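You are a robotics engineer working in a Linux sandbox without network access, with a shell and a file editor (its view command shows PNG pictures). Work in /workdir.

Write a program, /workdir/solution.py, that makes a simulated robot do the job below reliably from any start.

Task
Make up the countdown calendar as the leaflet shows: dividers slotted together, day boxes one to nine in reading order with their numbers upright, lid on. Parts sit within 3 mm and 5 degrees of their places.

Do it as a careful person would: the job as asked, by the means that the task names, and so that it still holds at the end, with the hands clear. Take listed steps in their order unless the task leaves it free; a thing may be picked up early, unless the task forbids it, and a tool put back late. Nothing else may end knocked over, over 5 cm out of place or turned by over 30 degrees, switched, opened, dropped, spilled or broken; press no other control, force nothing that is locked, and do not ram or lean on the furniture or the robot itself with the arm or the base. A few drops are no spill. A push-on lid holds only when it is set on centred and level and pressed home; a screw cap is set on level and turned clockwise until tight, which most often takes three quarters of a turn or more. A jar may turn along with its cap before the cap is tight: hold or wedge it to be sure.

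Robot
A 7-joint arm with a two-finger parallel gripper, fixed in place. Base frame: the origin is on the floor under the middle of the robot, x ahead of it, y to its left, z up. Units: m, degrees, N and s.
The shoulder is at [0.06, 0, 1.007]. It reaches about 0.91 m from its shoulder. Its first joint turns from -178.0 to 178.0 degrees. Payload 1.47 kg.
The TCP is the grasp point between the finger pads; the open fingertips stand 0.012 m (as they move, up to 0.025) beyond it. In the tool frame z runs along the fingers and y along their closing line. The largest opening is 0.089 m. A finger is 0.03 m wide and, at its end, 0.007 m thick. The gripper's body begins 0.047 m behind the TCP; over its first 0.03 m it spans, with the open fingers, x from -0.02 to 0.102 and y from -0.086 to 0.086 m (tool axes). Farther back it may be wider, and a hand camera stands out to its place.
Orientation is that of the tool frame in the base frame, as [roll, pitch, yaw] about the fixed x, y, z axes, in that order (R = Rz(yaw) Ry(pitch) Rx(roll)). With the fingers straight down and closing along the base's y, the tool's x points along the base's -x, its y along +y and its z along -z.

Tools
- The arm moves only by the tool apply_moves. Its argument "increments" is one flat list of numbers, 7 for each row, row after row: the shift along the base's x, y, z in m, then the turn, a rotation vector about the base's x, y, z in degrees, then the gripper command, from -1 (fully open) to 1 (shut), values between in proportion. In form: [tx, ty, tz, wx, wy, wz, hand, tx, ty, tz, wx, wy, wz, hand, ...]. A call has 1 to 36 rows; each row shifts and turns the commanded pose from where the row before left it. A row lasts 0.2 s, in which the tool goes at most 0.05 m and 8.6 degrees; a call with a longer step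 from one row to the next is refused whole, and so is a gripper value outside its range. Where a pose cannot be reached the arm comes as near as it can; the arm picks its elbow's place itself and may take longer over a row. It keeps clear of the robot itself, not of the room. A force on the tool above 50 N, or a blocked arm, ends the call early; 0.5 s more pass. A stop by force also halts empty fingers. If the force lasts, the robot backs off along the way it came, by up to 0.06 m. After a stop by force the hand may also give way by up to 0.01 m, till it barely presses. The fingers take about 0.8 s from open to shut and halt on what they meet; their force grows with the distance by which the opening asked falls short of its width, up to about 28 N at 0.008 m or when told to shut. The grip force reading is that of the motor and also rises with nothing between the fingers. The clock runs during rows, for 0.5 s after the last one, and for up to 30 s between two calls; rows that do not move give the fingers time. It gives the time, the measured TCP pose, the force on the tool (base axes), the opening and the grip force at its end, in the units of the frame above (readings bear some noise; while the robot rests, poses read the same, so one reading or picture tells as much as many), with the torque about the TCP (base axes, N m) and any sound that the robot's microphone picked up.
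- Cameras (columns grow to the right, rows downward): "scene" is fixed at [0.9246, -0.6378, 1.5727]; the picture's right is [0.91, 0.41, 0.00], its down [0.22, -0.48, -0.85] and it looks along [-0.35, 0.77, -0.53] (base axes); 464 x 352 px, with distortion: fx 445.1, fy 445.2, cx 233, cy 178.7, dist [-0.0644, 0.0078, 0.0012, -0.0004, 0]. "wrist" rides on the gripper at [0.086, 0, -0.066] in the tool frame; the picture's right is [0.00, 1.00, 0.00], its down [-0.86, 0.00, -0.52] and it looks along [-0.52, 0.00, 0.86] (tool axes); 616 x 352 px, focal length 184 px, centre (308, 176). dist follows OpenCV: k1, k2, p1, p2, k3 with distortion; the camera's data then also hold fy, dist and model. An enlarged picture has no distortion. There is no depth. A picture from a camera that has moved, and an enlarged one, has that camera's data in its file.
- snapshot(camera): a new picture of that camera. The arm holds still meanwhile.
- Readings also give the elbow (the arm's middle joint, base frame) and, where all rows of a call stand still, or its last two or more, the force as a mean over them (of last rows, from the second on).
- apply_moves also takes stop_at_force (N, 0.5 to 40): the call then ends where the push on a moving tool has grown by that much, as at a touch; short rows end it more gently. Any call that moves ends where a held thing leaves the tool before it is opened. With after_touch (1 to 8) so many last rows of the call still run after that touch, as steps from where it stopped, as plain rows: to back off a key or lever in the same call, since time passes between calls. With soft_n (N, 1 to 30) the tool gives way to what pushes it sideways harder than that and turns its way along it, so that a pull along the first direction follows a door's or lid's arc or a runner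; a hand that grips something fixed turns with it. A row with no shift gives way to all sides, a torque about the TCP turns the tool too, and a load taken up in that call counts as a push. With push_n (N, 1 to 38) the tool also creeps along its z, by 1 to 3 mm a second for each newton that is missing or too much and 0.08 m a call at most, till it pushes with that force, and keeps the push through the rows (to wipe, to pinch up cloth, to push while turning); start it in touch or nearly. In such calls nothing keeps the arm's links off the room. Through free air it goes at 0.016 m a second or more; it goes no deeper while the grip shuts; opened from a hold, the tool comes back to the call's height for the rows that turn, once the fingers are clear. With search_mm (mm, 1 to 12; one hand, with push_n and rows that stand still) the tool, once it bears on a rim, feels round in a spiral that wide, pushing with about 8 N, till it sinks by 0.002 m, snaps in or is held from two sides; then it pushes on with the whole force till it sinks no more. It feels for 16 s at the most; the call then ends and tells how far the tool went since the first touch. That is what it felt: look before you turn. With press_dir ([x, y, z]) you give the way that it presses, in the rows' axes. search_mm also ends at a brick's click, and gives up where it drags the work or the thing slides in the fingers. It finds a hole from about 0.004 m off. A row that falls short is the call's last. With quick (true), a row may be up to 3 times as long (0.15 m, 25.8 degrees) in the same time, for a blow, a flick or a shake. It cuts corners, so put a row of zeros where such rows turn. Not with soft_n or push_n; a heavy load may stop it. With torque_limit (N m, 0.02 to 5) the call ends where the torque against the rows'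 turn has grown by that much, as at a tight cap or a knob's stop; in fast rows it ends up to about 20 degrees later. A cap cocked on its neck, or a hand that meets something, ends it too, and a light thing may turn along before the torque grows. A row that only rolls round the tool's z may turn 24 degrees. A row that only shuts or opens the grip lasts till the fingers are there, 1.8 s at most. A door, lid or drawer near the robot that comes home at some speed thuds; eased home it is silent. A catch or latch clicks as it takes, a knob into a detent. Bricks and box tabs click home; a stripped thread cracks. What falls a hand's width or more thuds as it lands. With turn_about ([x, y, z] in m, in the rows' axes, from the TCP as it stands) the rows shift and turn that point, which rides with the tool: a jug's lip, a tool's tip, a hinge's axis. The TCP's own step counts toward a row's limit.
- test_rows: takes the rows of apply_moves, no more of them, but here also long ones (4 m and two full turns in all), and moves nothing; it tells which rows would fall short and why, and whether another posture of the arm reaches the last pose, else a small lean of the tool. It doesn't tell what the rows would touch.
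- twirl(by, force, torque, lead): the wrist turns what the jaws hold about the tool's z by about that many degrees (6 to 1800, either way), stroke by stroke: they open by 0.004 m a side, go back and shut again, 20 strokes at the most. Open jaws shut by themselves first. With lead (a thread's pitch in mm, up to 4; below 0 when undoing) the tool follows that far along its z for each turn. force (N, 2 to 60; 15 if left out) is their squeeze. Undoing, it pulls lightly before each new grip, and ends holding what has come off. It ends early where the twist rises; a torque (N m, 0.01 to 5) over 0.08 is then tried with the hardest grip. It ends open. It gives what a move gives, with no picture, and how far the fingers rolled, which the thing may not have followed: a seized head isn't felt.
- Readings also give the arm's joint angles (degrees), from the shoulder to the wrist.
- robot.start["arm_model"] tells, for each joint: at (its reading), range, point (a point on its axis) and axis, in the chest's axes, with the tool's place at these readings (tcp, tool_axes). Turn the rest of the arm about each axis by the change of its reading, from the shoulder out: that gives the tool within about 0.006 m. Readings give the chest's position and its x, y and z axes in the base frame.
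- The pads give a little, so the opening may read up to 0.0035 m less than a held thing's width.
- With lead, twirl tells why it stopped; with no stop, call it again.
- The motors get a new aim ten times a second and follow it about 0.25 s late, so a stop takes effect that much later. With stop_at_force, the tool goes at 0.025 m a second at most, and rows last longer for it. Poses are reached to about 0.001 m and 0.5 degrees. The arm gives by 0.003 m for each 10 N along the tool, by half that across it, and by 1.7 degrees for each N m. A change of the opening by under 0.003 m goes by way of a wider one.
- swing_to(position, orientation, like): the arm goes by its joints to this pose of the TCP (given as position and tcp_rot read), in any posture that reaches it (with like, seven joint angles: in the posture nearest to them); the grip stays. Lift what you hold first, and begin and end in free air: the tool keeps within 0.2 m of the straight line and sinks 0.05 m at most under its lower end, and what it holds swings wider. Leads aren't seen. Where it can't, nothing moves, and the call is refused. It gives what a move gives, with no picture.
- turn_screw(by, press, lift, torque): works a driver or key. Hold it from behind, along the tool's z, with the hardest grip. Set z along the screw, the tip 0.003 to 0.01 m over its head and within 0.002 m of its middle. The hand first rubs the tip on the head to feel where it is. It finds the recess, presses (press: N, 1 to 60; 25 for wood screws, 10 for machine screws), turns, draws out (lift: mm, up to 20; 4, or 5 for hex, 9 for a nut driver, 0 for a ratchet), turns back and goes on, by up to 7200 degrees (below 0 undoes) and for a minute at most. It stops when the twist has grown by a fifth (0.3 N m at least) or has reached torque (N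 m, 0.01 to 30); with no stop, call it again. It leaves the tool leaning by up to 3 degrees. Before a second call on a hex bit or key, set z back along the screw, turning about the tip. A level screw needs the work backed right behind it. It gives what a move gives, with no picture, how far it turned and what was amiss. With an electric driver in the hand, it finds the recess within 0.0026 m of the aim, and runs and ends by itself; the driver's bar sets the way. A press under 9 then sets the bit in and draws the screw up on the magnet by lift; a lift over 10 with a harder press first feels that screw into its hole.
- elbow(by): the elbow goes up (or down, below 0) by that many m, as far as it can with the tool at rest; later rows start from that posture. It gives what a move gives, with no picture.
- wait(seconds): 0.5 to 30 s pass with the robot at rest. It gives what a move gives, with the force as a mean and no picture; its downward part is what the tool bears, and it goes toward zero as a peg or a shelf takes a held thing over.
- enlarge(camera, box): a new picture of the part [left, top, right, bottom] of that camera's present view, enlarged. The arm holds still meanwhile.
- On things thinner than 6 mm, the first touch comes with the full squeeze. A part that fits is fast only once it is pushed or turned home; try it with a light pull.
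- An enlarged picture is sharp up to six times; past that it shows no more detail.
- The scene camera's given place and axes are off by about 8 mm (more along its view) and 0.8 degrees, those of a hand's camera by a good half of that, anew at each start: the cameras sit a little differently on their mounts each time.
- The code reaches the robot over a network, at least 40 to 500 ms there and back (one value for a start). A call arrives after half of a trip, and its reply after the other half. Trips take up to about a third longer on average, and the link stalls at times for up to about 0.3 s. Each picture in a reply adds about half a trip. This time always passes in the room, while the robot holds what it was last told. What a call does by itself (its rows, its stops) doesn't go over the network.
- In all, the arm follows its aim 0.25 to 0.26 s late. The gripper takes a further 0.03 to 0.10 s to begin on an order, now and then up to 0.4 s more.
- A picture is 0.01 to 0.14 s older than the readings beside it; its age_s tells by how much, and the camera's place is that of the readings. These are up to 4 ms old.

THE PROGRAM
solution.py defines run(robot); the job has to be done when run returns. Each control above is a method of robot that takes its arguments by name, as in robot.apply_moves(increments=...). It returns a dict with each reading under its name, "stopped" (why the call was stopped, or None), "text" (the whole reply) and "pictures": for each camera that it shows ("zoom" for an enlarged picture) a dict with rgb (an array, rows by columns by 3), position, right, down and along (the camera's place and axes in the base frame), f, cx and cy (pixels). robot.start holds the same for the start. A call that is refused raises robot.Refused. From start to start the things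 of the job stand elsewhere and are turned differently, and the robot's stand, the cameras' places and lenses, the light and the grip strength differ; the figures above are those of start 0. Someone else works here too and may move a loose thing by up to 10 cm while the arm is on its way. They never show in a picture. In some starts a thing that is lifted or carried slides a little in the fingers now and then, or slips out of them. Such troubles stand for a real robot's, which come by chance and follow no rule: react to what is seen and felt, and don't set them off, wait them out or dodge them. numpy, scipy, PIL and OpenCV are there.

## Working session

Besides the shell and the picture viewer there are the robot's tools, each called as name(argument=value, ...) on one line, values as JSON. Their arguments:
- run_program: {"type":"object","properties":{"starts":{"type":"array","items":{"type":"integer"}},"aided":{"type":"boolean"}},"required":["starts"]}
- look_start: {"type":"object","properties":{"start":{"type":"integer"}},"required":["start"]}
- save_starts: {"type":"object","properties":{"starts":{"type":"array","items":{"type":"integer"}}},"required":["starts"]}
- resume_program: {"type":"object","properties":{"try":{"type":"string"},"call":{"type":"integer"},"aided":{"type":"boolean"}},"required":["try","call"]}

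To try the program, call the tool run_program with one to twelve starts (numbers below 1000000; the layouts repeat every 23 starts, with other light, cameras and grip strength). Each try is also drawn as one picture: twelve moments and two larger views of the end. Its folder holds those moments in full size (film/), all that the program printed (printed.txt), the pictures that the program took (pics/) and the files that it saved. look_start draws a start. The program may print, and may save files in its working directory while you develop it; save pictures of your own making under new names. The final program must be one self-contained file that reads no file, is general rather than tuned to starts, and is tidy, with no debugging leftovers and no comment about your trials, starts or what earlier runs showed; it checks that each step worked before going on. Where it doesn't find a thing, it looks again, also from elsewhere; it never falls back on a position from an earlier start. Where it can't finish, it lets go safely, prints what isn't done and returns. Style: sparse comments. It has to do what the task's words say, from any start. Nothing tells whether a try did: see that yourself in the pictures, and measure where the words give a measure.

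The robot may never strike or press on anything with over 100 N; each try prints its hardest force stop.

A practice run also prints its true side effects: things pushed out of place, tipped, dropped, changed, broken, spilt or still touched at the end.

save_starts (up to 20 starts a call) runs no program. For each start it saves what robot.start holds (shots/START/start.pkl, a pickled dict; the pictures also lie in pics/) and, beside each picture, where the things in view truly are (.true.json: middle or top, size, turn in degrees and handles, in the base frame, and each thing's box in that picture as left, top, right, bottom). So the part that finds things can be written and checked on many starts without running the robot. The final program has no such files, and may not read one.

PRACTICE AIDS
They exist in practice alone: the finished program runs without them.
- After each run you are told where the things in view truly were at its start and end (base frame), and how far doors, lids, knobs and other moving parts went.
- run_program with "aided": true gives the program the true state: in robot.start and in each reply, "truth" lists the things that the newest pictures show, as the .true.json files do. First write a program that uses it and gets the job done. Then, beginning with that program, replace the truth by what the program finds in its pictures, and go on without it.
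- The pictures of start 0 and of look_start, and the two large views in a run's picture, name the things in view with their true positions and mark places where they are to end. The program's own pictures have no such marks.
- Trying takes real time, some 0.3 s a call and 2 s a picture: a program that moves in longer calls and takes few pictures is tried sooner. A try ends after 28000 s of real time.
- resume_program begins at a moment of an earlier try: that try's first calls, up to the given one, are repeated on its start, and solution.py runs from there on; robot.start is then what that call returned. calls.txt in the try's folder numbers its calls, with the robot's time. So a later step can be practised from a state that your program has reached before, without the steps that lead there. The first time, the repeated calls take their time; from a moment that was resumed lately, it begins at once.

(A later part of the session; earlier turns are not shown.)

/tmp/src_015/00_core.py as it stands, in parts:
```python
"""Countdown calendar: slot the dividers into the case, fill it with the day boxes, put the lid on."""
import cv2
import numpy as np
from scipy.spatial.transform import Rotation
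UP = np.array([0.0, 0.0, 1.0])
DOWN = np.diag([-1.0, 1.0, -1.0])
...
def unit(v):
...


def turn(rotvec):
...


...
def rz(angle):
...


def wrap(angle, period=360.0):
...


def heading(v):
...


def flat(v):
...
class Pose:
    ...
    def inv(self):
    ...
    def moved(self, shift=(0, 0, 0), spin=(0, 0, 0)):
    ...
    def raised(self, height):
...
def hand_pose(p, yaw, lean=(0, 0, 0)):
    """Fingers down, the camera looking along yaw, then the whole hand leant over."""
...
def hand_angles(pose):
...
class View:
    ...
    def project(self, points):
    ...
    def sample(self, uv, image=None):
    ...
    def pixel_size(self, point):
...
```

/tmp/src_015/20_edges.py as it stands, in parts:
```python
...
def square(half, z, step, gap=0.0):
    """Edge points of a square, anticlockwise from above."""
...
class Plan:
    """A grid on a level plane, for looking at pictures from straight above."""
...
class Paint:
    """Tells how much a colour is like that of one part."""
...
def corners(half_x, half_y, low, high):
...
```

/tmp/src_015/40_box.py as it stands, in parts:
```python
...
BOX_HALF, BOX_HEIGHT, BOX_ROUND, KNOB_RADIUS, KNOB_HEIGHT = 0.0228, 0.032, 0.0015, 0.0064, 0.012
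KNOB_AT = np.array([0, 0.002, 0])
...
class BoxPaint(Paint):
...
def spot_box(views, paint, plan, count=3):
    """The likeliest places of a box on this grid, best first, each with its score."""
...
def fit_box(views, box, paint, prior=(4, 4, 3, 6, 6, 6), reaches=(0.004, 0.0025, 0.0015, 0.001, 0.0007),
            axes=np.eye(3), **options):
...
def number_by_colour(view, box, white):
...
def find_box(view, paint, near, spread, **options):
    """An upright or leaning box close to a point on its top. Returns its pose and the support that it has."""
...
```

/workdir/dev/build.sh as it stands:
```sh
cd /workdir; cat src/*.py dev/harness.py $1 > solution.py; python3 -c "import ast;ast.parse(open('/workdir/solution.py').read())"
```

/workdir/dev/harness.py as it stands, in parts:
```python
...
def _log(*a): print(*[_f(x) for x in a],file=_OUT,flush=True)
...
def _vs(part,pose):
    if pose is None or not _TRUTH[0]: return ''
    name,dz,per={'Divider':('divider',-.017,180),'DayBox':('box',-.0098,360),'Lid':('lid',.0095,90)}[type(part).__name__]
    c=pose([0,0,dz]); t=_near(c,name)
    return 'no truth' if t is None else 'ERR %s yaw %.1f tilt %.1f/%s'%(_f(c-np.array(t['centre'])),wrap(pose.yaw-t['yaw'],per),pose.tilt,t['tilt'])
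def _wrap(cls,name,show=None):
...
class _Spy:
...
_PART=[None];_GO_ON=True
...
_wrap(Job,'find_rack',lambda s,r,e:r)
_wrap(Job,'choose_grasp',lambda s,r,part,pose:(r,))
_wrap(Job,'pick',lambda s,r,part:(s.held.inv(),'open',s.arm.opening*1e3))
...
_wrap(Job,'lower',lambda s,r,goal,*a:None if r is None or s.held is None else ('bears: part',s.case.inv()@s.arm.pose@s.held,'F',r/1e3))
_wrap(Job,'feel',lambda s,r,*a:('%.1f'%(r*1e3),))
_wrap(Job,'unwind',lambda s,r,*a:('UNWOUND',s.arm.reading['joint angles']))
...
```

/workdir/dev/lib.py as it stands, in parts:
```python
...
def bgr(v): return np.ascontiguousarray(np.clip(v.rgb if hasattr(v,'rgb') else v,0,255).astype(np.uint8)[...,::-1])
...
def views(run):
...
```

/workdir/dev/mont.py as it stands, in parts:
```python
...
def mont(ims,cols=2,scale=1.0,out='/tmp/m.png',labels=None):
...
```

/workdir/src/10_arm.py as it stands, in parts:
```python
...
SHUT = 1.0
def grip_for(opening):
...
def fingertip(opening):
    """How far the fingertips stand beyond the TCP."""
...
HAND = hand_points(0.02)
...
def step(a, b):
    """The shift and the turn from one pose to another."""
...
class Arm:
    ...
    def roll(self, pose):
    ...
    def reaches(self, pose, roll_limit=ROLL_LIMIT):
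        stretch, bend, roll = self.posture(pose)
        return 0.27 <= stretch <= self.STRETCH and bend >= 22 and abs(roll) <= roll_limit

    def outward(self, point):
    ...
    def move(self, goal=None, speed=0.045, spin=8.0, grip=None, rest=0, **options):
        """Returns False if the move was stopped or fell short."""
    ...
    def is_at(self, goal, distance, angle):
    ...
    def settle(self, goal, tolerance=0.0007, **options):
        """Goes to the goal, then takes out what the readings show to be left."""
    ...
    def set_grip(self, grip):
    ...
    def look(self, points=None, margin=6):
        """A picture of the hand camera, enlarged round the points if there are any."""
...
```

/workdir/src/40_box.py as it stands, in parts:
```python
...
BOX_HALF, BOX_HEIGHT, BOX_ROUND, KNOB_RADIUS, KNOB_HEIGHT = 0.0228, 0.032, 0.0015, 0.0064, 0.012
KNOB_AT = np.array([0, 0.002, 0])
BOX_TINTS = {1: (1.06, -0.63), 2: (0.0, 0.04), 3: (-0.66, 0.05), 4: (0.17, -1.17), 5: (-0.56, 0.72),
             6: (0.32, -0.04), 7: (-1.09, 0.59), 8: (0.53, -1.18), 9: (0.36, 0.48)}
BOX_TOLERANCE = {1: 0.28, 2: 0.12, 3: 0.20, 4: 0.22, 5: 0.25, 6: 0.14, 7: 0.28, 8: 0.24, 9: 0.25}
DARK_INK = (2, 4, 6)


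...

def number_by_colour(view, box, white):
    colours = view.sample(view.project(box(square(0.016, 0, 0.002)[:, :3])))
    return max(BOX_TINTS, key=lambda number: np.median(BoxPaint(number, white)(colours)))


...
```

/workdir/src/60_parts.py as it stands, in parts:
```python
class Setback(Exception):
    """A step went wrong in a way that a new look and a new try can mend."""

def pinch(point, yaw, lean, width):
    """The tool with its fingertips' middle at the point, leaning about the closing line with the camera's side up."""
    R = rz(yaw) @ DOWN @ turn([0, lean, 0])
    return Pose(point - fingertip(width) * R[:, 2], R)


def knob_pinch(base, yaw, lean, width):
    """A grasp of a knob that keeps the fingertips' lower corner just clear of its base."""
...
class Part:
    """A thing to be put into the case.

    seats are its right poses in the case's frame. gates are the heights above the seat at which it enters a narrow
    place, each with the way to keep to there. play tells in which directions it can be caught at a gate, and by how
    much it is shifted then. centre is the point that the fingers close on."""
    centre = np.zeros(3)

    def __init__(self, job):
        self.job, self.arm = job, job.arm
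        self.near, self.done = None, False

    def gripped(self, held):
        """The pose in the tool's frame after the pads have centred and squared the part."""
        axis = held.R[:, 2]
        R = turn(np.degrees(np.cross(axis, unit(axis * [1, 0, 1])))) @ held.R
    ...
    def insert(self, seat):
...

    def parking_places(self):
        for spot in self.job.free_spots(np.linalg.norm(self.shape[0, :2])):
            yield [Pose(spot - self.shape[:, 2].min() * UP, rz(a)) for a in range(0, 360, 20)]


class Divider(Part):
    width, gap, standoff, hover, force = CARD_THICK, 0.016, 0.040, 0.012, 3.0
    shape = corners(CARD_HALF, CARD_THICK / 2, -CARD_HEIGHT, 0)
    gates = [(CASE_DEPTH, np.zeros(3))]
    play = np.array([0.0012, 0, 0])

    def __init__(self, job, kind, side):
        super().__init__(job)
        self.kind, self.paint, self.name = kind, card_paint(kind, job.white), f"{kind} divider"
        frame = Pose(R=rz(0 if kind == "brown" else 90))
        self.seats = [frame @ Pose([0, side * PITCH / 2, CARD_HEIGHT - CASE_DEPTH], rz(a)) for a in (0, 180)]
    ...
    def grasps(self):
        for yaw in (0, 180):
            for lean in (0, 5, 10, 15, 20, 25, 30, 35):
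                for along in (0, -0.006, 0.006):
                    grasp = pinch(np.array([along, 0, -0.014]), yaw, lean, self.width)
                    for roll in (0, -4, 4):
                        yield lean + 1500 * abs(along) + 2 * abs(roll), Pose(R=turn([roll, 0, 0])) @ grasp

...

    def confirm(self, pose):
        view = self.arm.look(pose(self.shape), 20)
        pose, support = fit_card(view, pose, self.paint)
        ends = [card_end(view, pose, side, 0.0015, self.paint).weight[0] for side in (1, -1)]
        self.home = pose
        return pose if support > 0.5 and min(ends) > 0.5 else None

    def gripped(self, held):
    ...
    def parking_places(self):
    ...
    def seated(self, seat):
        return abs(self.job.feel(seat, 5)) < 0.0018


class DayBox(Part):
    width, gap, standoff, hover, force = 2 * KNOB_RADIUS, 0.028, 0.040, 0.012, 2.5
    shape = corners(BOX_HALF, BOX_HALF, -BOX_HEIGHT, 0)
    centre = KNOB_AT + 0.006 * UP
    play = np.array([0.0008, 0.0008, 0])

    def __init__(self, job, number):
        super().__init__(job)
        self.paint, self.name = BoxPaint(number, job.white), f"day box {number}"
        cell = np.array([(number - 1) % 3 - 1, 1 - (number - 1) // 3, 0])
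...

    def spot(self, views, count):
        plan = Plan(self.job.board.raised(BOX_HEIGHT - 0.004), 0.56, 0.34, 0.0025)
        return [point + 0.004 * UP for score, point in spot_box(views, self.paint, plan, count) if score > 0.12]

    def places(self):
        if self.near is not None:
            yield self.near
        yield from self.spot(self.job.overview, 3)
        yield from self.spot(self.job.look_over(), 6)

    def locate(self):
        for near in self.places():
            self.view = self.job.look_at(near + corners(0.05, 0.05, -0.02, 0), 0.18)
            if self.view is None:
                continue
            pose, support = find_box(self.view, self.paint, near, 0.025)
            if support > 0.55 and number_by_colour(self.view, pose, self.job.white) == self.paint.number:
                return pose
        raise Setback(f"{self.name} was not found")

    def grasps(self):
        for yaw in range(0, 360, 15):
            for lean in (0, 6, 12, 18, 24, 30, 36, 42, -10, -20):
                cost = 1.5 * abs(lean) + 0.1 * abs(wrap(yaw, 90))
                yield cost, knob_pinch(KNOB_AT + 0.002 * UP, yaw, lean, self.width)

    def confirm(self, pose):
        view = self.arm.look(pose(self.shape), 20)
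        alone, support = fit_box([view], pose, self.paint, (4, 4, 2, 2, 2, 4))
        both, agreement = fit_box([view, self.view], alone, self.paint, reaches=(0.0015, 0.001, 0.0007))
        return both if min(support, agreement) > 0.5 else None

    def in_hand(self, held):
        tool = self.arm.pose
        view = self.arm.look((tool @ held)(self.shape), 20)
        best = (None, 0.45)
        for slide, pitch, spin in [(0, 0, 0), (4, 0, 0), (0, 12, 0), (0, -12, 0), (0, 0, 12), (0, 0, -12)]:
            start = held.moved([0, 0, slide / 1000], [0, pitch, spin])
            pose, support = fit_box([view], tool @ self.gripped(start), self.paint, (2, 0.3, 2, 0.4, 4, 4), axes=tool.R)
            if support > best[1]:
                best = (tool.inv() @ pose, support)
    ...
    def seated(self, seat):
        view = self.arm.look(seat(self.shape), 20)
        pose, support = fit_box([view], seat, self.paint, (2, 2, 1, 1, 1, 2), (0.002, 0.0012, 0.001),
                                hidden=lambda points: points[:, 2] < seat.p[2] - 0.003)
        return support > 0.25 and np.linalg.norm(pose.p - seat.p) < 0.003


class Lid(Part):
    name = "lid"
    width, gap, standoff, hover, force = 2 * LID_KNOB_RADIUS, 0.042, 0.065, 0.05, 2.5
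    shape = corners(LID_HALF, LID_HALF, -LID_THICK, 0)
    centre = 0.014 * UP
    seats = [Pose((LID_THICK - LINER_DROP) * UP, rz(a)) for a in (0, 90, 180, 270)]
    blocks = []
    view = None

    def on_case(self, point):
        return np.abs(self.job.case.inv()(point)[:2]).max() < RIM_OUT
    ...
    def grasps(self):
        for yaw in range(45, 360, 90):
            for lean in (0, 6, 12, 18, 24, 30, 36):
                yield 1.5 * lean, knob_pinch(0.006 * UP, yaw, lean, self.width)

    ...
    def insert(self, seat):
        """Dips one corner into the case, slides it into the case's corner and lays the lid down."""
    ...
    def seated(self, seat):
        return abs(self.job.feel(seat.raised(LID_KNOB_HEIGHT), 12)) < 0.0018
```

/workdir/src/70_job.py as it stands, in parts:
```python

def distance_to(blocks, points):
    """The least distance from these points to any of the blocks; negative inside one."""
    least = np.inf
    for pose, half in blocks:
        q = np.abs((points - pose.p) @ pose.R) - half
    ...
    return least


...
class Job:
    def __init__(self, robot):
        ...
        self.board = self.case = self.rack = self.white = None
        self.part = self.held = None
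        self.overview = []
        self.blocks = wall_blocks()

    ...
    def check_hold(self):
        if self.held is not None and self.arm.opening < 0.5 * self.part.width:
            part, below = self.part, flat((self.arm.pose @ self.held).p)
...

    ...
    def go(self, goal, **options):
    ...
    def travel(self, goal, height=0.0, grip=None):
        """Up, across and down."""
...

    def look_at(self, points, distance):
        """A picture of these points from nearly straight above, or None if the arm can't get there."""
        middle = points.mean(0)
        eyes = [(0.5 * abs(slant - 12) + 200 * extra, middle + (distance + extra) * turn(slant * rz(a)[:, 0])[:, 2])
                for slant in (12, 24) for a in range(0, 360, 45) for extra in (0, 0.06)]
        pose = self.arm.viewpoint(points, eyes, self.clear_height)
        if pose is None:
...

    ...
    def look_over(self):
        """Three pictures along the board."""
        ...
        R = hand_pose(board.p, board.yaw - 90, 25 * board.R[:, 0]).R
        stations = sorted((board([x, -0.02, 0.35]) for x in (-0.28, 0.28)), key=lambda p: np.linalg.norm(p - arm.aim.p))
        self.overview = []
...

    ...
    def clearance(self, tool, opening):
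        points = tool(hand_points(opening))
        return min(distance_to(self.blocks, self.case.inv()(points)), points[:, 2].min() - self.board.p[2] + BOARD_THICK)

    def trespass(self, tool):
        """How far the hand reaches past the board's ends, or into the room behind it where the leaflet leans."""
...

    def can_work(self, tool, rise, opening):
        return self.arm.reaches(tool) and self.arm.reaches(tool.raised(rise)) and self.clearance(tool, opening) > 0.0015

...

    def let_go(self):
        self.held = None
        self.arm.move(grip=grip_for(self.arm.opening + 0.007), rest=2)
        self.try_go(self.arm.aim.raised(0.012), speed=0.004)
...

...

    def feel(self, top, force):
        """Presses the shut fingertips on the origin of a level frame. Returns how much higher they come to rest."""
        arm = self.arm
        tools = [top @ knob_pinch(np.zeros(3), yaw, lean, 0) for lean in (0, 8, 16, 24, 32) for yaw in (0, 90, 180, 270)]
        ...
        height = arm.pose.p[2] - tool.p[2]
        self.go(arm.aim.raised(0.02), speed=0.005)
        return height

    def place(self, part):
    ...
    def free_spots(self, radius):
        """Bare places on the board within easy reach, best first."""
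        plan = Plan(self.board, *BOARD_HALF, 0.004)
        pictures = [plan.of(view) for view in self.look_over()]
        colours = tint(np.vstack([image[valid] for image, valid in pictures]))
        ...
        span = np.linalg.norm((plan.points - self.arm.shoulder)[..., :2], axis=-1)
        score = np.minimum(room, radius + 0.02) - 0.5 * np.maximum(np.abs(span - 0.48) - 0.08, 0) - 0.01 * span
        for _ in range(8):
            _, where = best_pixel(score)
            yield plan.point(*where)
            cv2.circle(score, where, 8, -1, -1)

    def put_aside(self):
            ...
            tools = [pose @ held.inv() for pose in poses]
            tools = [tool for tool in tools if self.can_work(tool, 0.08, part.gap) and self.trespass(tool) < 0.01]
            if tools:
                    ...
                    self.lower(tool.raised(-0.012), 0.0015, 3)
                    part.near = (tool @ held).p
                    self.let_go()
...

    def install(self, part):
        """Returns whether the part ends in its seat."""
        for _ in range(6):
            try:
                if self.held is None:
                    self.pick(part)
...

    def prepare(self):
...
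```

```bash
cd /workdir && cat runs/020_start27/log.txt | cut -c1-330
```

```text
[46.8, -19.9, -39.6, 144.7, -15.8, 52.2, 18.7]
{'stopped': None, 'text': 'every row is in reach', 'every row is in reach': '', 'truth': [{'name': 'calendar case', 'centre': [0.525, 0.07, 0.779], 'size': [0.166, 0.166, 0.062], 'yaw': -90.0, 'tilt': 0, 'foot_top_z': [0.748, 0.81]}, {'name': 'divider', 'centre': [0.55, 0.285, 0.771], 'size': [0.154, 0.002, 0.034], 'yaw': -90.0,
0.36 -20 [ 0.33 11.84] ['every row is in reach', 'every row is in reach']
0.36 -10 [ 0.25 13.87] ['every row is in reach', 'every row is in reach']
0.36 0 [ 0.29 28.8 ] ['every row is in reach', 'every row is in reach']
0.36 10 [ 0.33 42.48] ['every row is in reach', 'every row is in reach']
0.36 20 [ 0.38 55.36] ['every row is in reach', 'every row is in reach']
0.36 30 [ 0.42 67.71] ['every row is in reach', 'every row is in reach']
0.33 -20 [ 0.31 10.7 ] ['every row is in reach', 'every row is in reach']
0.33 -10 [ 0.22 13.34] ['every row is in reach', 'every row is in reach']
0.33 0 [ 0.26 27.92] ['every row is in reach', 'every row is in reach']
0.33 10 [ 0.3  41.15] ['every row is in reach', 'every row is in reach']
0.33 20 [ 0.35 53.54] ['every row is in reach', 'every row is in reach']
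0.33 30 [ 0.39 65.38] ['every row is in reach', 'every row is in reach']
0.3 -20 [0.27 9.16] ['every row is in reach', 'every row is in reach']
0.3 -10 [ 0.19 13.55] ['every row is in reach', 'every row is in reach']
0.3 0 [ 0.23 27.6 ] ['every row is in reach', 'every row is in reach']
0.3 10 [ 0.27 40.23] ['every row is in reach', 'every row is in reach']
0.3 20 [ 0.32 52.04] ['every row is in reach', 'every row is in reach']
0.3 30 [ 0.36 63.34] ['every row is in reach', 'every row is in reach']
0.27 -20 [0.22 7.61] ['every row is in reach', 'every row is in reach']
0.27 -10 [ 0.16 14.92] ['every row is in reach', 'every row is in reach']
0.27 0 [ 0.2  28.04] ['every row is in reach', 'every row is in reach']
0.27 10 [ 0.24 39.84] ['every row is in reach', 'every row is in reach']
0.27 20 [ 0.29 50.93] ['every row is in reach', 'every row is in reach']
0.27 30 [ 0.33 61.59] ['every row is in reach', 'every row is in reach']
0.24 -20 [0.19 7.87] ['would fall short: row 1 (row 1: joint 4 at its end (1 is at the shoulder); short by 0.01 m and 1.0 degrees; another posture of the', "would fall short: row 1 (row 1: the arm would meet the robot's body; short by 0.009 m and 5.0 degrees; another posture of the arm "]
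0.24 -10 [ 0.13 18.26] ['every row is in reach', 'every row is in reach']
0.24 0 [ 0.17 29.61] ['every row is in reach', 'every row is in reach']
0.24 10 [ 0.21 40.14] ['every row is in reach', 'every row is in reach']
0.24 20 [ 0.26 50.28] ['every row is in reach', 'every row is in reach']
0.24 30 [ 0.3  60.18] ['every row is in reach', 'every row is in reach']
```

```bash
cd /workdir && cat > /tmp/a.py <<'E'
import sys;sys.path.insert(0,'dev')
from lib import *
ims=[];L=[]
for run,lo,hi in (('runs/019_start11',32,44),('runs/019_start5',29,41)):
    V=views(run)
    for i in range(lo,hi):
        v=V[i]; im=bgr(v); ims.append(im); L.append('%d %s'%(i,v.tag))
    if '11' in run: print([t for t in V[36].truth if 'box' in t['name'] and abs(t['centre'][0]-0.153)<0.01])
mont(ims,4,0.7,labels=L)
E
python3 /tmp/a.py
```

```text
[{'name': 'day box', 'centre': [0.153, 0.637, 0.771], 'size': [0.046, 0.046, 0.045], 'yaw': 59.0, 'tilt': 90, 'foot_top_z': [0.748, 0.793]}]
```

View /tmp/m.png

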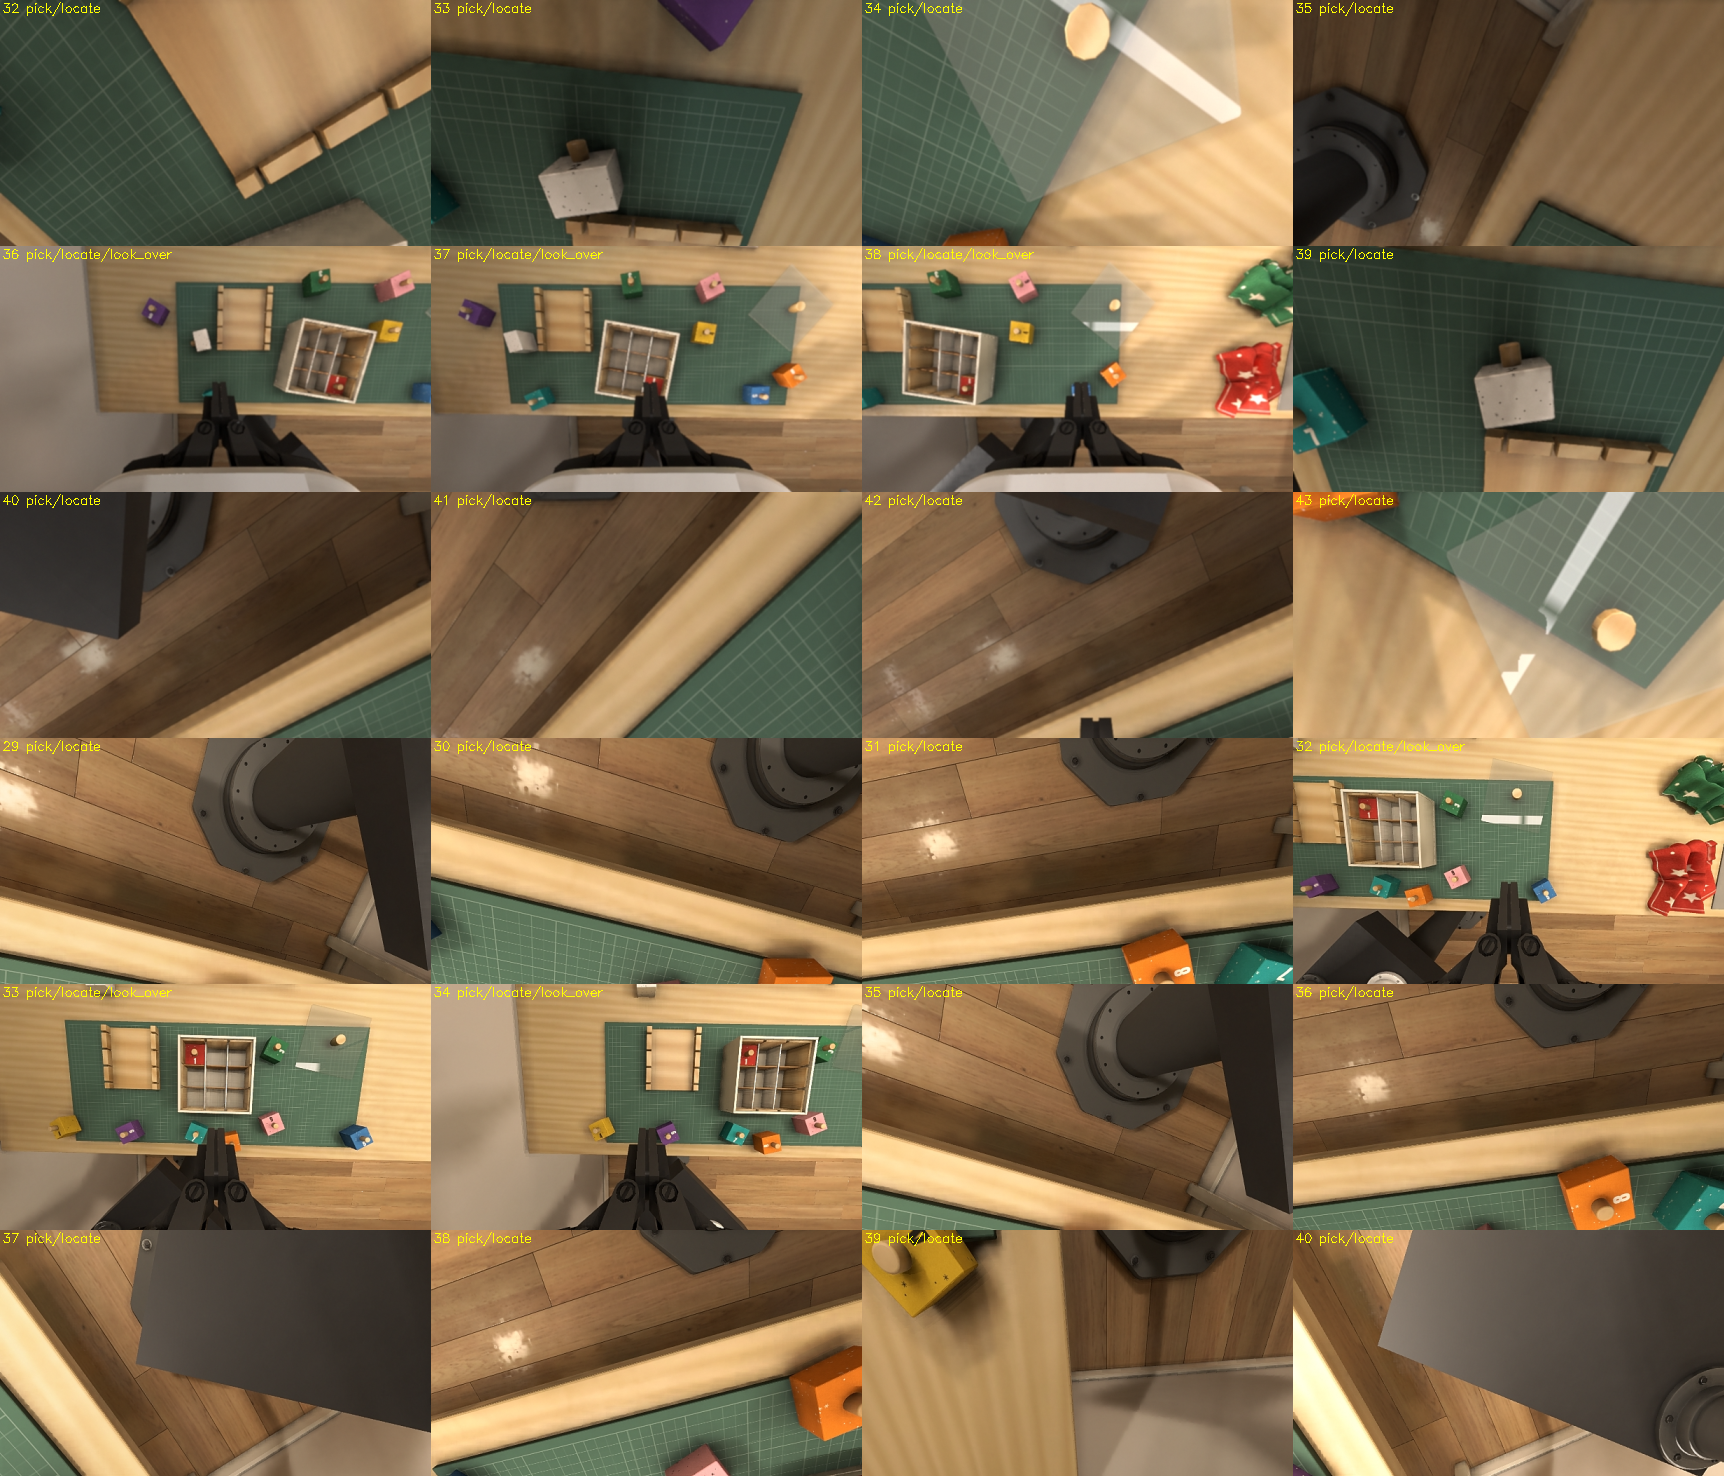

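```bash
cd /workdir && cp -r src /tmp/src_019 && python3 - <<'E'
s=open('src/10_arm.py').read()
s=s.replace("return 0.27 <= stretch <= self.STRETCH and bend >= 22","return 0.21 <= stretch <= self.STRETCH and bend >= 22")
open('src/10_arm.py','w').write(s)

s=open('src/40_box.py').read()
s=s.replace('''def number_by_colour(view, box, white):
    colours = view.sample(view.project(box(square(0.016, 0, 0.002)[:, :3])))
''','''def number_by_colour(view, box, white, depth=0.0):
    colours = view.sample(view.project(box(square(0.016 - depth / 4, -depth, 0.002)[:, :3])))
''')
s=s.replace("KNOB_AT = np.array([0, 0.002, 0])\n","KNOB_AT, BOX_MIDDLE = np.array([0, 0.002, 0]), -BOX_HEIGHT / 2 * UP\n")
s+='''

def find_tumbled_box(views, paint, near, white):
    """A box in any attitude, from pictures taken from two sides. Which side bears the number stays open."""
    likes = [paint(view.rgb) for view in views]
    grid = near + np.mgrid[-0.04:0.04:0.002, -0.04:0.04:0.002, -0.03:0.06:0.002].reshape(3, -1).T
    votes = sum(view.sample(view.project(grid), cv2.GaussianBlur(like, (0, 0), 0.014 / view.pixel_size(near)))
                for view, like in zip(views, likes))
    middle = grid[votes.argmax()]

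    def cover(box):
        total = 0.0
        for view, like in zip(views, likes):
            hull = cv2.convexHull(view.project(box(corners(BOX_HALF, BOX_HALF, -BOX_HEIGHT, 0))).astype(np.int32))
            total += (like - 0.4)[cv2.fillConvexPoly(np.zeros(like.shape, np.uint8), hull, 1) > 0].sum()
        return total

    attitudes = [rz(azimuth) @ turn([tilt, 0, 0]) @ rz(spin) for tilt in range(0, 91, 15) for spin in range(0, 90, 15)
                 for azimuth in np.arange(0, 360, 15 / max(np.sin(np.radians(tilt)), 0.04))]
    starts = sorted((Pose(middle - R @ BOX_MIDDLE, R) for R in attitudes), key=cover)[-14:]
    box, support = max((fit_box(views, start, paint, (5, 5, 5, 10, 10, 10), knob=False) for start in starts),
                       key=lambda fit: fit[1])
    if number_by_colour(views[0], box, white, BOX_HEIGHT / 2) != paint.number:
        return box, 0.0
    flipped = box @ Pose(2 * BOX_MIDDLE, turn([180, 0, 0]))
    return max((box, flipped), key=lambda pose: sum(knob_signs(view, pose, white) for view in views)), support


def knob_signs(view, box, white):
    """How much a wooden knob stands out from its surroundings on this box's top."""
    eye = box.inv()(view.cam.p)
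    if unit(eye)[2] < -0.25:
        return 0.0
    axis = np.linspace(0.7, 1, 4)[:, None] * KNOB_HEIGHT * UP
    side = unit(np.cross(UP, eye))
    knob, left, right = (view.sample(view.project(box(axis + s * 0.012 * side))) for s in (0, 1, -1))
    apart = np.minimum(*(np.linalg.norm(np.log(knob + 10) - np.log(beside + 10), axis=1) for beside in (left, right)))
    return float(np.mean(np.minimum(apart, 0.5) * Paint(white + WOOD_TINT, 0.4)(knob)))
'''
s=s.replace("DARK_INK = (2, 4, 6)\n","DARK_INK, WOOD_TINT = (2, 4, 6), (0.2, -0.45)\n")
open('src/40_box.py','w').write(s)

s=open('src/60_parts.py').read()
s=s.replace('''def pinch(point''','''# The tool's pose in the part's frame, and the width between the pads.
Grasp = namedtuple("Grasp", "cost tool width")


def pinch(point''',1)
s=s.replace('''    much it is shifted then. centre is the point that the fingers close on."""
    centre = np.zeros(3)
''','''    much it is shifted then. centre is the point that the fingers close on, with room to spare before they do.
    A tumbled part has to be set down the right way up and found anew before it can go in."""
    centre = np.zeros(3)
''')
s=s.replace("        self.near, self.done = None, False\n","        self.near, self.tumbled, self.done = None, False, False\n        self.failed = []\n")
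a=s.index("    def parking_places(self):\n        for spot"); b=s.index("class Divider")
s=s[:a]+'''    def parking_places(self):
        """Lists of poses on the board; first those from which the part comes to stand upright."""
        def badness(R):
            tilt = Pose(R=R).tilt
            return tilt if tilt < 40 else 100 + abs(tilt - 90)

        spots = list(self.job.free_spots(np.linalg.norm(self.shape[0, :2])))
        for R in sorted((DOWN @ turn([0, lean, 0]) @ self.job.held.R for lean in range(-24, 49, 3)), key=badness):
            body = self.shape @ R.T
            rest = Pose(-flat(body.mean(0)) - body[:, 2].min() * UP, R)
            for spot in spots:
                yield [Pose(spot, rz(a)) @ rest for a in range(0, 360, 20)]


'''+s[b:]
s=s.replace("width, gap, standoff, hover, force = CARD_THICK, 0.016,","width, room, standoff, hover, force = CARD_THICK, 0.014,")
s=s.replace("width, gap, standoff, hover, force = 2 * KNOB_RADIUS, 0.028,","width, room, standoff, hover, force = 2 * KNOB_RADIUS, 0.015,")
s=s.replace("width, gap, standoff, hover, force = 2 * LID_KNOB_RADIUS, 0.042,","width, room, standoff, hover, force = 2 * LID_KNOB_RADIUS, 0.019,")
s=s.replace("CARD_THICK, 0.014, 0.040, 0.012, 3.0","CARD_THICK, 0.014, 0.046, 0.012, 3.0")
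s=s.replace("grasp = pinch(np.array([along, 0, -0.014]), yaw, lean, self.width)","tool = pinch(np.array([along, 0, -0.020]), yaw, lean, self.width)")
s=s.replace("yield lean + 1500 * abs(along) + 2 * abs(roll), Pose(R=turn([roll, 0, 0])) @ grasp","yield Grasp(lean + 1500 * abs(along) + 2 * abs(roll), Pose(R=turn([roll, 0, 0])) @ tool, self.width)")
s=s.replace("return abs(self.job.feel(seat, 5)) < 0.0018","return self.job.lies_flush(seat, 5)")
s=s.replace("return abs(self.job.feel(seat.raised(LID_KNOB_HEIGHT), 12)) < 0.0018","return self.job.lies_flush(seat.raised(LID_KNOB_HEIGHT), 12)")
s=s.replace("yield 1.5 * lean, knob_pinch(0.006 * UP, yaw, lean, self.width)","yield Grasp(1.5 * lean, knob_pinch(0.006 * UP, yaw, lean, self.width), self.width)")
a=s.index("    def spot(self, views, count)"); b=s.index("    def confirm(self, pose):\n        view = self.arm.look(pose(self.shape), 20)\n        alone")
s=s[:a]+'''    def spot(self, views, count):
        plan = Plan(self.job.board @ Pose([0, 0.07, BOX_HEIGHT - 0.004]), 0.56, 0.28, 0.0025)
        return [point + 0.004 * UP for score, point in spot_box(views, self.paint, plan, count) if score > 0.12]

    def places(self):
        yield from self.spot(self.job.overview, 2) if self.near is None else [self.near]
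        yield from self.spot(self.job.look_over(), 5)

    def upright_box(self, view, near):
        pose, support = find_box(view, self.paint, near, 0.025)
        self.view, self.tumbled = view, False
        return pose if support > 0.55 and number_by_colour(view, pose, self.job.white) == self.paint.number else None

    def locate(self):
        job, around = self.job, corners(0.05, 0.05, -0.02, 0)
        for near in self.places():
            view = job.look_at(near + around, 0.18)
            if view is None:
                continue
            pose = self.upright_box(view, near)
            if pose is not None:
                return pose
            (score, near), = spot_box([view], self.paint, Plan(Pose(near), 0.09, 0.09, 0.002), 1)
            if score < 0.12:
                continue
            views = [job.look_at(near + around, 0.18, s * np.cross(UP, self.arm.outward(near))) for s in (1, -1)]
            if None in views:
                continue
            pose, support = find_tumbled_box(views, self.paint, near, job.white)
            if support > 0.5:
                fits = (self.upright_box(view, pose.p) for view in views if pose.tilt < 25)
                upright = next((fit for fit in fits if fit is not None), None)
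                if upright is not None:
                    return upright
                self.view, self.tumbled = views[0], True
                return pose
        raise Setback(f"{self.name} was not found")

    def grasps(self):
        for yaw in range(0, 360, 15):
            for lean in (0, 6, 12, 18, 24, 30, 36, 42, -10, -20):
                cost = 1.5 * abs(lean) + 0.1 * abs(wrap(yaw, 90))
                yield Grasp(cost, knob_pinch(KNOB_AT + 0.002 * UP, yaw, lean, self.width), self.width)
        if not self.tumbled:
            return
        for yaw in range(0, 360, 90):
            for lean in range(-170, 181, 10):
                # The hand can lean further with its camera on the upper side.
                cost = 70 + 0.1 * abs(lean) + max(abs(lean) - (80 if lean > 0 else 55), 0)
                tool = pinch(np.zeros(3), yaw, lean, 2 * BOX_HALF)
                yield Grasp(cost, tool.moved(BOX_MIDDLE - 0.005 * tool.R[:, 2]), 2 * BOX_HALF)
        for yaw in (0, 180):
            for lean in range(0, 360, 15):
                tool = Pose(R=turn([90, 0, 0])) @ pinch(np.zeros(3), yaw, lean, BOX_HEIGHT)
                yield Grasp(170 + abs(wrap(lean, 90)), tool.moved(BOX_MIDDLE - 0.01 * tool.R[:, 2]), BOX_HEIGHT)

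'''+s[b:]
s=s.replace('''        alone, support = fit_box([view], pose, self.paint, (4, 4, 2, 2, 2, 4))
        both, agreement = fit_box([view, self.view], alone, self.paint, reaches=(0.0015, 0.001, 0.0007))
''','''        alone, support = fit_box([view], pose, self.paint, (4, 4, 2, 2, 2, 4), knob=not self.tumbled)
        both, agreement = fit_box([view, self.view], alone, self.paint, reaches=(0.0015, 0.001, 0.0007), knob=not self.tumbled)
''')
s=s.replace('''        return support > 0.25 and np.linalg.norm(pose.p - seat.p) < 0.003
''','''        if number_by_colour(view, pose, self.job.white) != self.paint.number:
            return False
        if support > 0.3 and np.linalg.norm(pose.p - seat.p) < 0.003:
            return True
        return self.job.lies_flush(seat @ Pose(KNOB_AT + KNOB_HEIGHT * UP), 4)
''')
open('src/60_parts.py','w').write(s)

s=open('src/00_core.py').read()
s=s.replace('import cv2\n','from collections import namedtuple\n\nimport cv2\n')
open('src/00_core.py','w').write(s)

s=open('src/70_job.py').read()
s=s.replace("        self.part = self.held = None\n","        self.part = self.grasp = self.held = None\n")
s=s.replace("self.arm.opening < 0.5 * self.part.width:","self.arm.opening < 0.5 * self.grasp.width:")
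s=s.replace('''    def look_at(self, points, distance):
        """A picture of these points from nearly straight above, or None if the arm can't get there."""
        middle = points.mean(0)
        eyes = [(0.5 * abs(slant - 12) + 200 * extra, middle + (distance + extra) * turn(slant * rz(a)[:, 0])[:, 2])
                for slant in (12, 24) for a in range(0, 360, 45) for extra in (0, 0.06)]
''','''    def look_at(self, points, distance, side=np.zeros(3)):
        """A picture of these points from above and a little to one side, or None if the arm can't get there."""
        ways = [(slant, turn(slant * rz(a)[:, 0])[:, 2]) for slant in (12, 24) for a in range(0, 360, 45)]
        eyes = [(0.5 * slant + 200 * extra - 200 * way @ side, points.mean(0) + (distance + extra) * way)
                for slant, way in ways for extra in (0, 0.06)]
''')
s=s.replace("board([x, -0.02, 0.35])","board([x, 0.06, 0.35])")
s=s.replace('''        return min(distance_to(self.blocks, self.case.inv()(points)), points[:, 2].min() - self.board.p[2] + BOARD_THICK)
''','''        body = tool(HAND[HAND[:, 2] < -0.04])
        return min(distance_to(self.blocks, self.case.inv()(points)), points[:, 2].min() - self.board.p[2] + BOARD_THICK,
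                   body[:, 2].min() - self.board.p[2] - BOX_HEIGHT - KNOB_HEIGHT)
''')
a=s.index("    def can_work"); b=s.index("    def let_go")
s=s[:a]+'''    def can_work(self, tool, opening):
        return self.arm.reaches(tool) and self.arm.reaches(tool.raised(0.07)) and self.clearance(tool, opening) > 0.0015

    def seat_for(self, part, held, margin=0.0):
        """A seat that the part can be put into as it is held, or None."""
        tools = [(seat, self.case @ seat @ held.inv()) for seat in part.seats if not part.tumbled]
        tools.sort(key=lambda t: abs(self.arm.roll(t[1])))
        return next((seat for seat, tool in tools if self.can_work(tool, part.width + RELEASE + margin)), None)

    def choose_grasp(self, part, pose):
        def first_cost(grasp):
            tool = pose @ grasp.tool
            tried = sum(np.all(np.abs(step(tool, failed)) < [0.01] * 3 + [20] * 3) for failed in part.failed)
            return grasp.cost + 0.03 * abs(self.arm.roll(tool)) + 120 * tried

        best = (np.inf, None)
        for cost, grasp in sorted(((first_cost(grasp), grasp) for grasp in part.grasps()), key=lambda option: option[0]):
            if cost >= best[0]:
                break
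            tool = pose @ grasp.tool
            if tool.R[2, 2] < -0.6 and self.can_work(tool, grasp.width + part.room + 0.002):
                cost += 1500 * self.trespass(tool) + 22 * (self.seat_for(part, grasp.tool.inv(), 0.003) is None)
                best = min(best, (cost, grasp), key=lambda option: option[0])
        if best[1] is None:
            raise Setback(f"the {part.name} cannot be reached where it lies")
        return best[1]

    # Handling

    def pick(self, part):
        arm = self.arm
        pose = part.locate()
        part.near = pose.p
        grasp = self.choose_grasp(part, pose)
        vantage = part.vantage(pose, grasp.tool)
        self.travel(vantage, grip=grip_for(grasp.width + part.room))
        arm.settle(vantage, 0.0015)
        pose = part.confirm(pose)
        if pose is None:
            raise Setback(f"the {part.name} is no longer where it was seen")
        goal = pose @ grasp.tool
        back = -goal.R[:, 2] if part.tumbled else pose.R[:, 2]
        above = goal.moved(0.55 * part.standoff * back)
        part.failed.append(goal)
        self.go(above, speed=0.005, stop_at_force=4)
        arm.settle(above)
        if not arm.move(goal, speed=0.002, stop_at_force=3) and not arm.is_at(goal, 0.003, 3):
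            raise Setback(f"the fingers met something on their way to the {part.name}")
        arm.settle(goal, 0.001)
        arm.set_grip(SHUT)
        if abs(arm.opening - grasp.width) > min(0.003, 0.6 * grasp.width):
            self.let_go()
            raise Setback(f"the grasp of the {part.name} failed")
        part.failed.pop()
        held = arm.pose.inv() @ pose
        self.part, self.grasp, self.held = part, grasp, held if part.tumbled else part.gripped(held)
        self.go(arm.aim.moved(0.02 * unit(back + UP)), speed=0.004, stop_at_force=12)

'''+s[b:]
s=s.replace("grip_for(self.arm.opening + 0.007)","grip_for(self.arm.opening + RELEASE)")
s=s.replace('''

def distance_to(''','''

RELEASE = 0.0045


def distance_to(''',1)
s=s.replace('''    def feel(self, top, force):
        """Presses the shut fingertips on the origin of a level frame. Returns how much higher they come to rest."""
''','''    def lies_flush(self, top, force):
        """Presses the shut fingertips on the origin of a level frame, and tells whether they come to rest there."""
''')
s=s.replace('''        self.go(arm.aim.raised(0.02), speed=0.005)
        return height
''','''        self.go(arm.aim.raised(0.02), speed=0.005)
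        return -0.0035 < height < 0.001
''')
s=s.replace("pictures = [plan.of(view) for view in self.look_over()]","pictures = [plan.of(view) for view in self.overview]")
s=s.replace('''        score = np.minimum(room, radius + 0.02) - 0.5 * np.maximum(np.abs(span - 0.48) - 0.08, 0) - 0.01 * span
''','''        way = np.linalg.norm(plan.points - self.arm.aim.p, axis=-1)
        score = np.minimum(room, radius + 0.015) - 0.5 * np.maximum(np.abs(span - 0.48) - 0.1, 0) - 0.02 * way
''')
s=s.replace("self.can_work(tool, 0.08, part.gap) and self.trespass(tool) < 0.01]","self.can_work(tool, self.grasp.width + part.room) and self.trespass(tool) < 0.01]")
s=s.replace("part.near = (tool @ held).p","part.near = flat((tool @ held)(part.shape).mean(0)) + (self.board.p[2] - part.shape[:, 2].min()) * UP")
s=s.replace('''        for _ in range(6):
            try:
                if self.held''','''        for _ in range(8):
            try:
                if self.held''')
open('src/70_job.py','w').write(s)

s=open('dev/harness.py').read()
s=s.replace("_wrap(Job,'feel',lambda s,r,*a:('%.1f'%(r*1e3),))","_wrap(Job,'lies_flush',lambda s,r,top,*a:(r,'%.1f'%((s.arm.aim.p[2]-0.02-fingertip(0)-top.p[2])*1e3)))")
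s=s.replace("_wrap(Job,'choose_grasp',lambda s,r,part,pose:(r,))","_wrap(Job,'choose_grasp',lambda s,r,part,pose:(r.cost,r.tool,r.width*1e3,'tumbled' if part.tumbled else ''))")
s=s.replace("    c=pose([0,0,dz]); t=_near","    c=pose([0,0,dz]); t=_near")
open('dev/harness.py','w').write(s)
E
cat > dev/x_tumble.py <<'E'


def run(robot):
    global _OUT
    _OUT=open('log.txt','w'); robot=_Spy(robot)
    try:
        job=Job(robot); job.prepare(); arm=job.arm
        rng=np.random.default_rng(int(abs(robot.start['position'][0])*1e4))
        for k,n in enumerate(rng.permutation(9)[:4]+1):
            box=DayBox(job,int(n)); _PART[0]=box.name
            try:
                _log('== drop',box.name)
                job.pick(box)
                if k%2==0:
                    spot=next(job.free_spots(0.03)); h=heading(arm.outward(spot))-180+rng.uniform(-100,100)
                    g=pinch(spot+0.13*UP,h,hand_angles(job.held.inv())[1]@[0,0,0]+rng.uniform(58,70),0.013)
                    job.travel(g)
                else:
                    edge=job.case([rng.choice([-1,1])*rng.uniform(0.09,0.10),rng.uniform(-0.05,0.05),0.055])
                    job.travel(hand_pose(edge+0.027*UP,heading(arm.outward(edge))-180+rng.uniform(-90,90)))
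                job.held=None; arm.move(grip=grip_for(0.04),rest=6)
                box.near=flat(arm.pose.p)+(job.board.p[2]+0.032)*UP
                for _ in range(5):
                    try:
                        if job.held is None:
                            pose=box.locate()
                            if not box.tumbled: _log('RIGHTED' if _ else 'upright'); break
                            _l=box.locate; box.locate=lambda: pose
                            try: job.pick(box)
                            finally: del box.locate
                        job.put_aside()
                    except Setback as e: _log('setback',e)
                else: _log('XX not righted')
            except Setback as e: _log('setback',e)
    except Exception: _log(traceback.format_exc()); raise
    finally: pickle.dump(_DATA,open('views.pkl','wb'))
E
sh dev/build.sh dev/x_tumble.py; python3 -m pyflakes solution.py | head
cat > /tmp/a.py <<'E'
import sys;sys.path.insert(0,'dev')
from lib import *
import time
V=views('runs/019_start11'); w=V[39].info['white']
t0=time.time(); b,s=find_tumbled_box([V[33],V[39]],BoxPaint(2,w),np.array([0.16,0.63,0.78]),w)
print(b(BOX_MIDDLE),b.R[:,2],s,time.time()-t0,[knob_signs(v,b,w) for v in (V[33],V[39])])
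E
python3 /tmp/a.py
```

```text
[0.16 0.63 0.77] [-0.86  0.51  0.01] 0.7405288771550695 1.9805803298950195 [0.4957113265991211, 0.4968111217021942]
python3.13: No module named pyflakes
```

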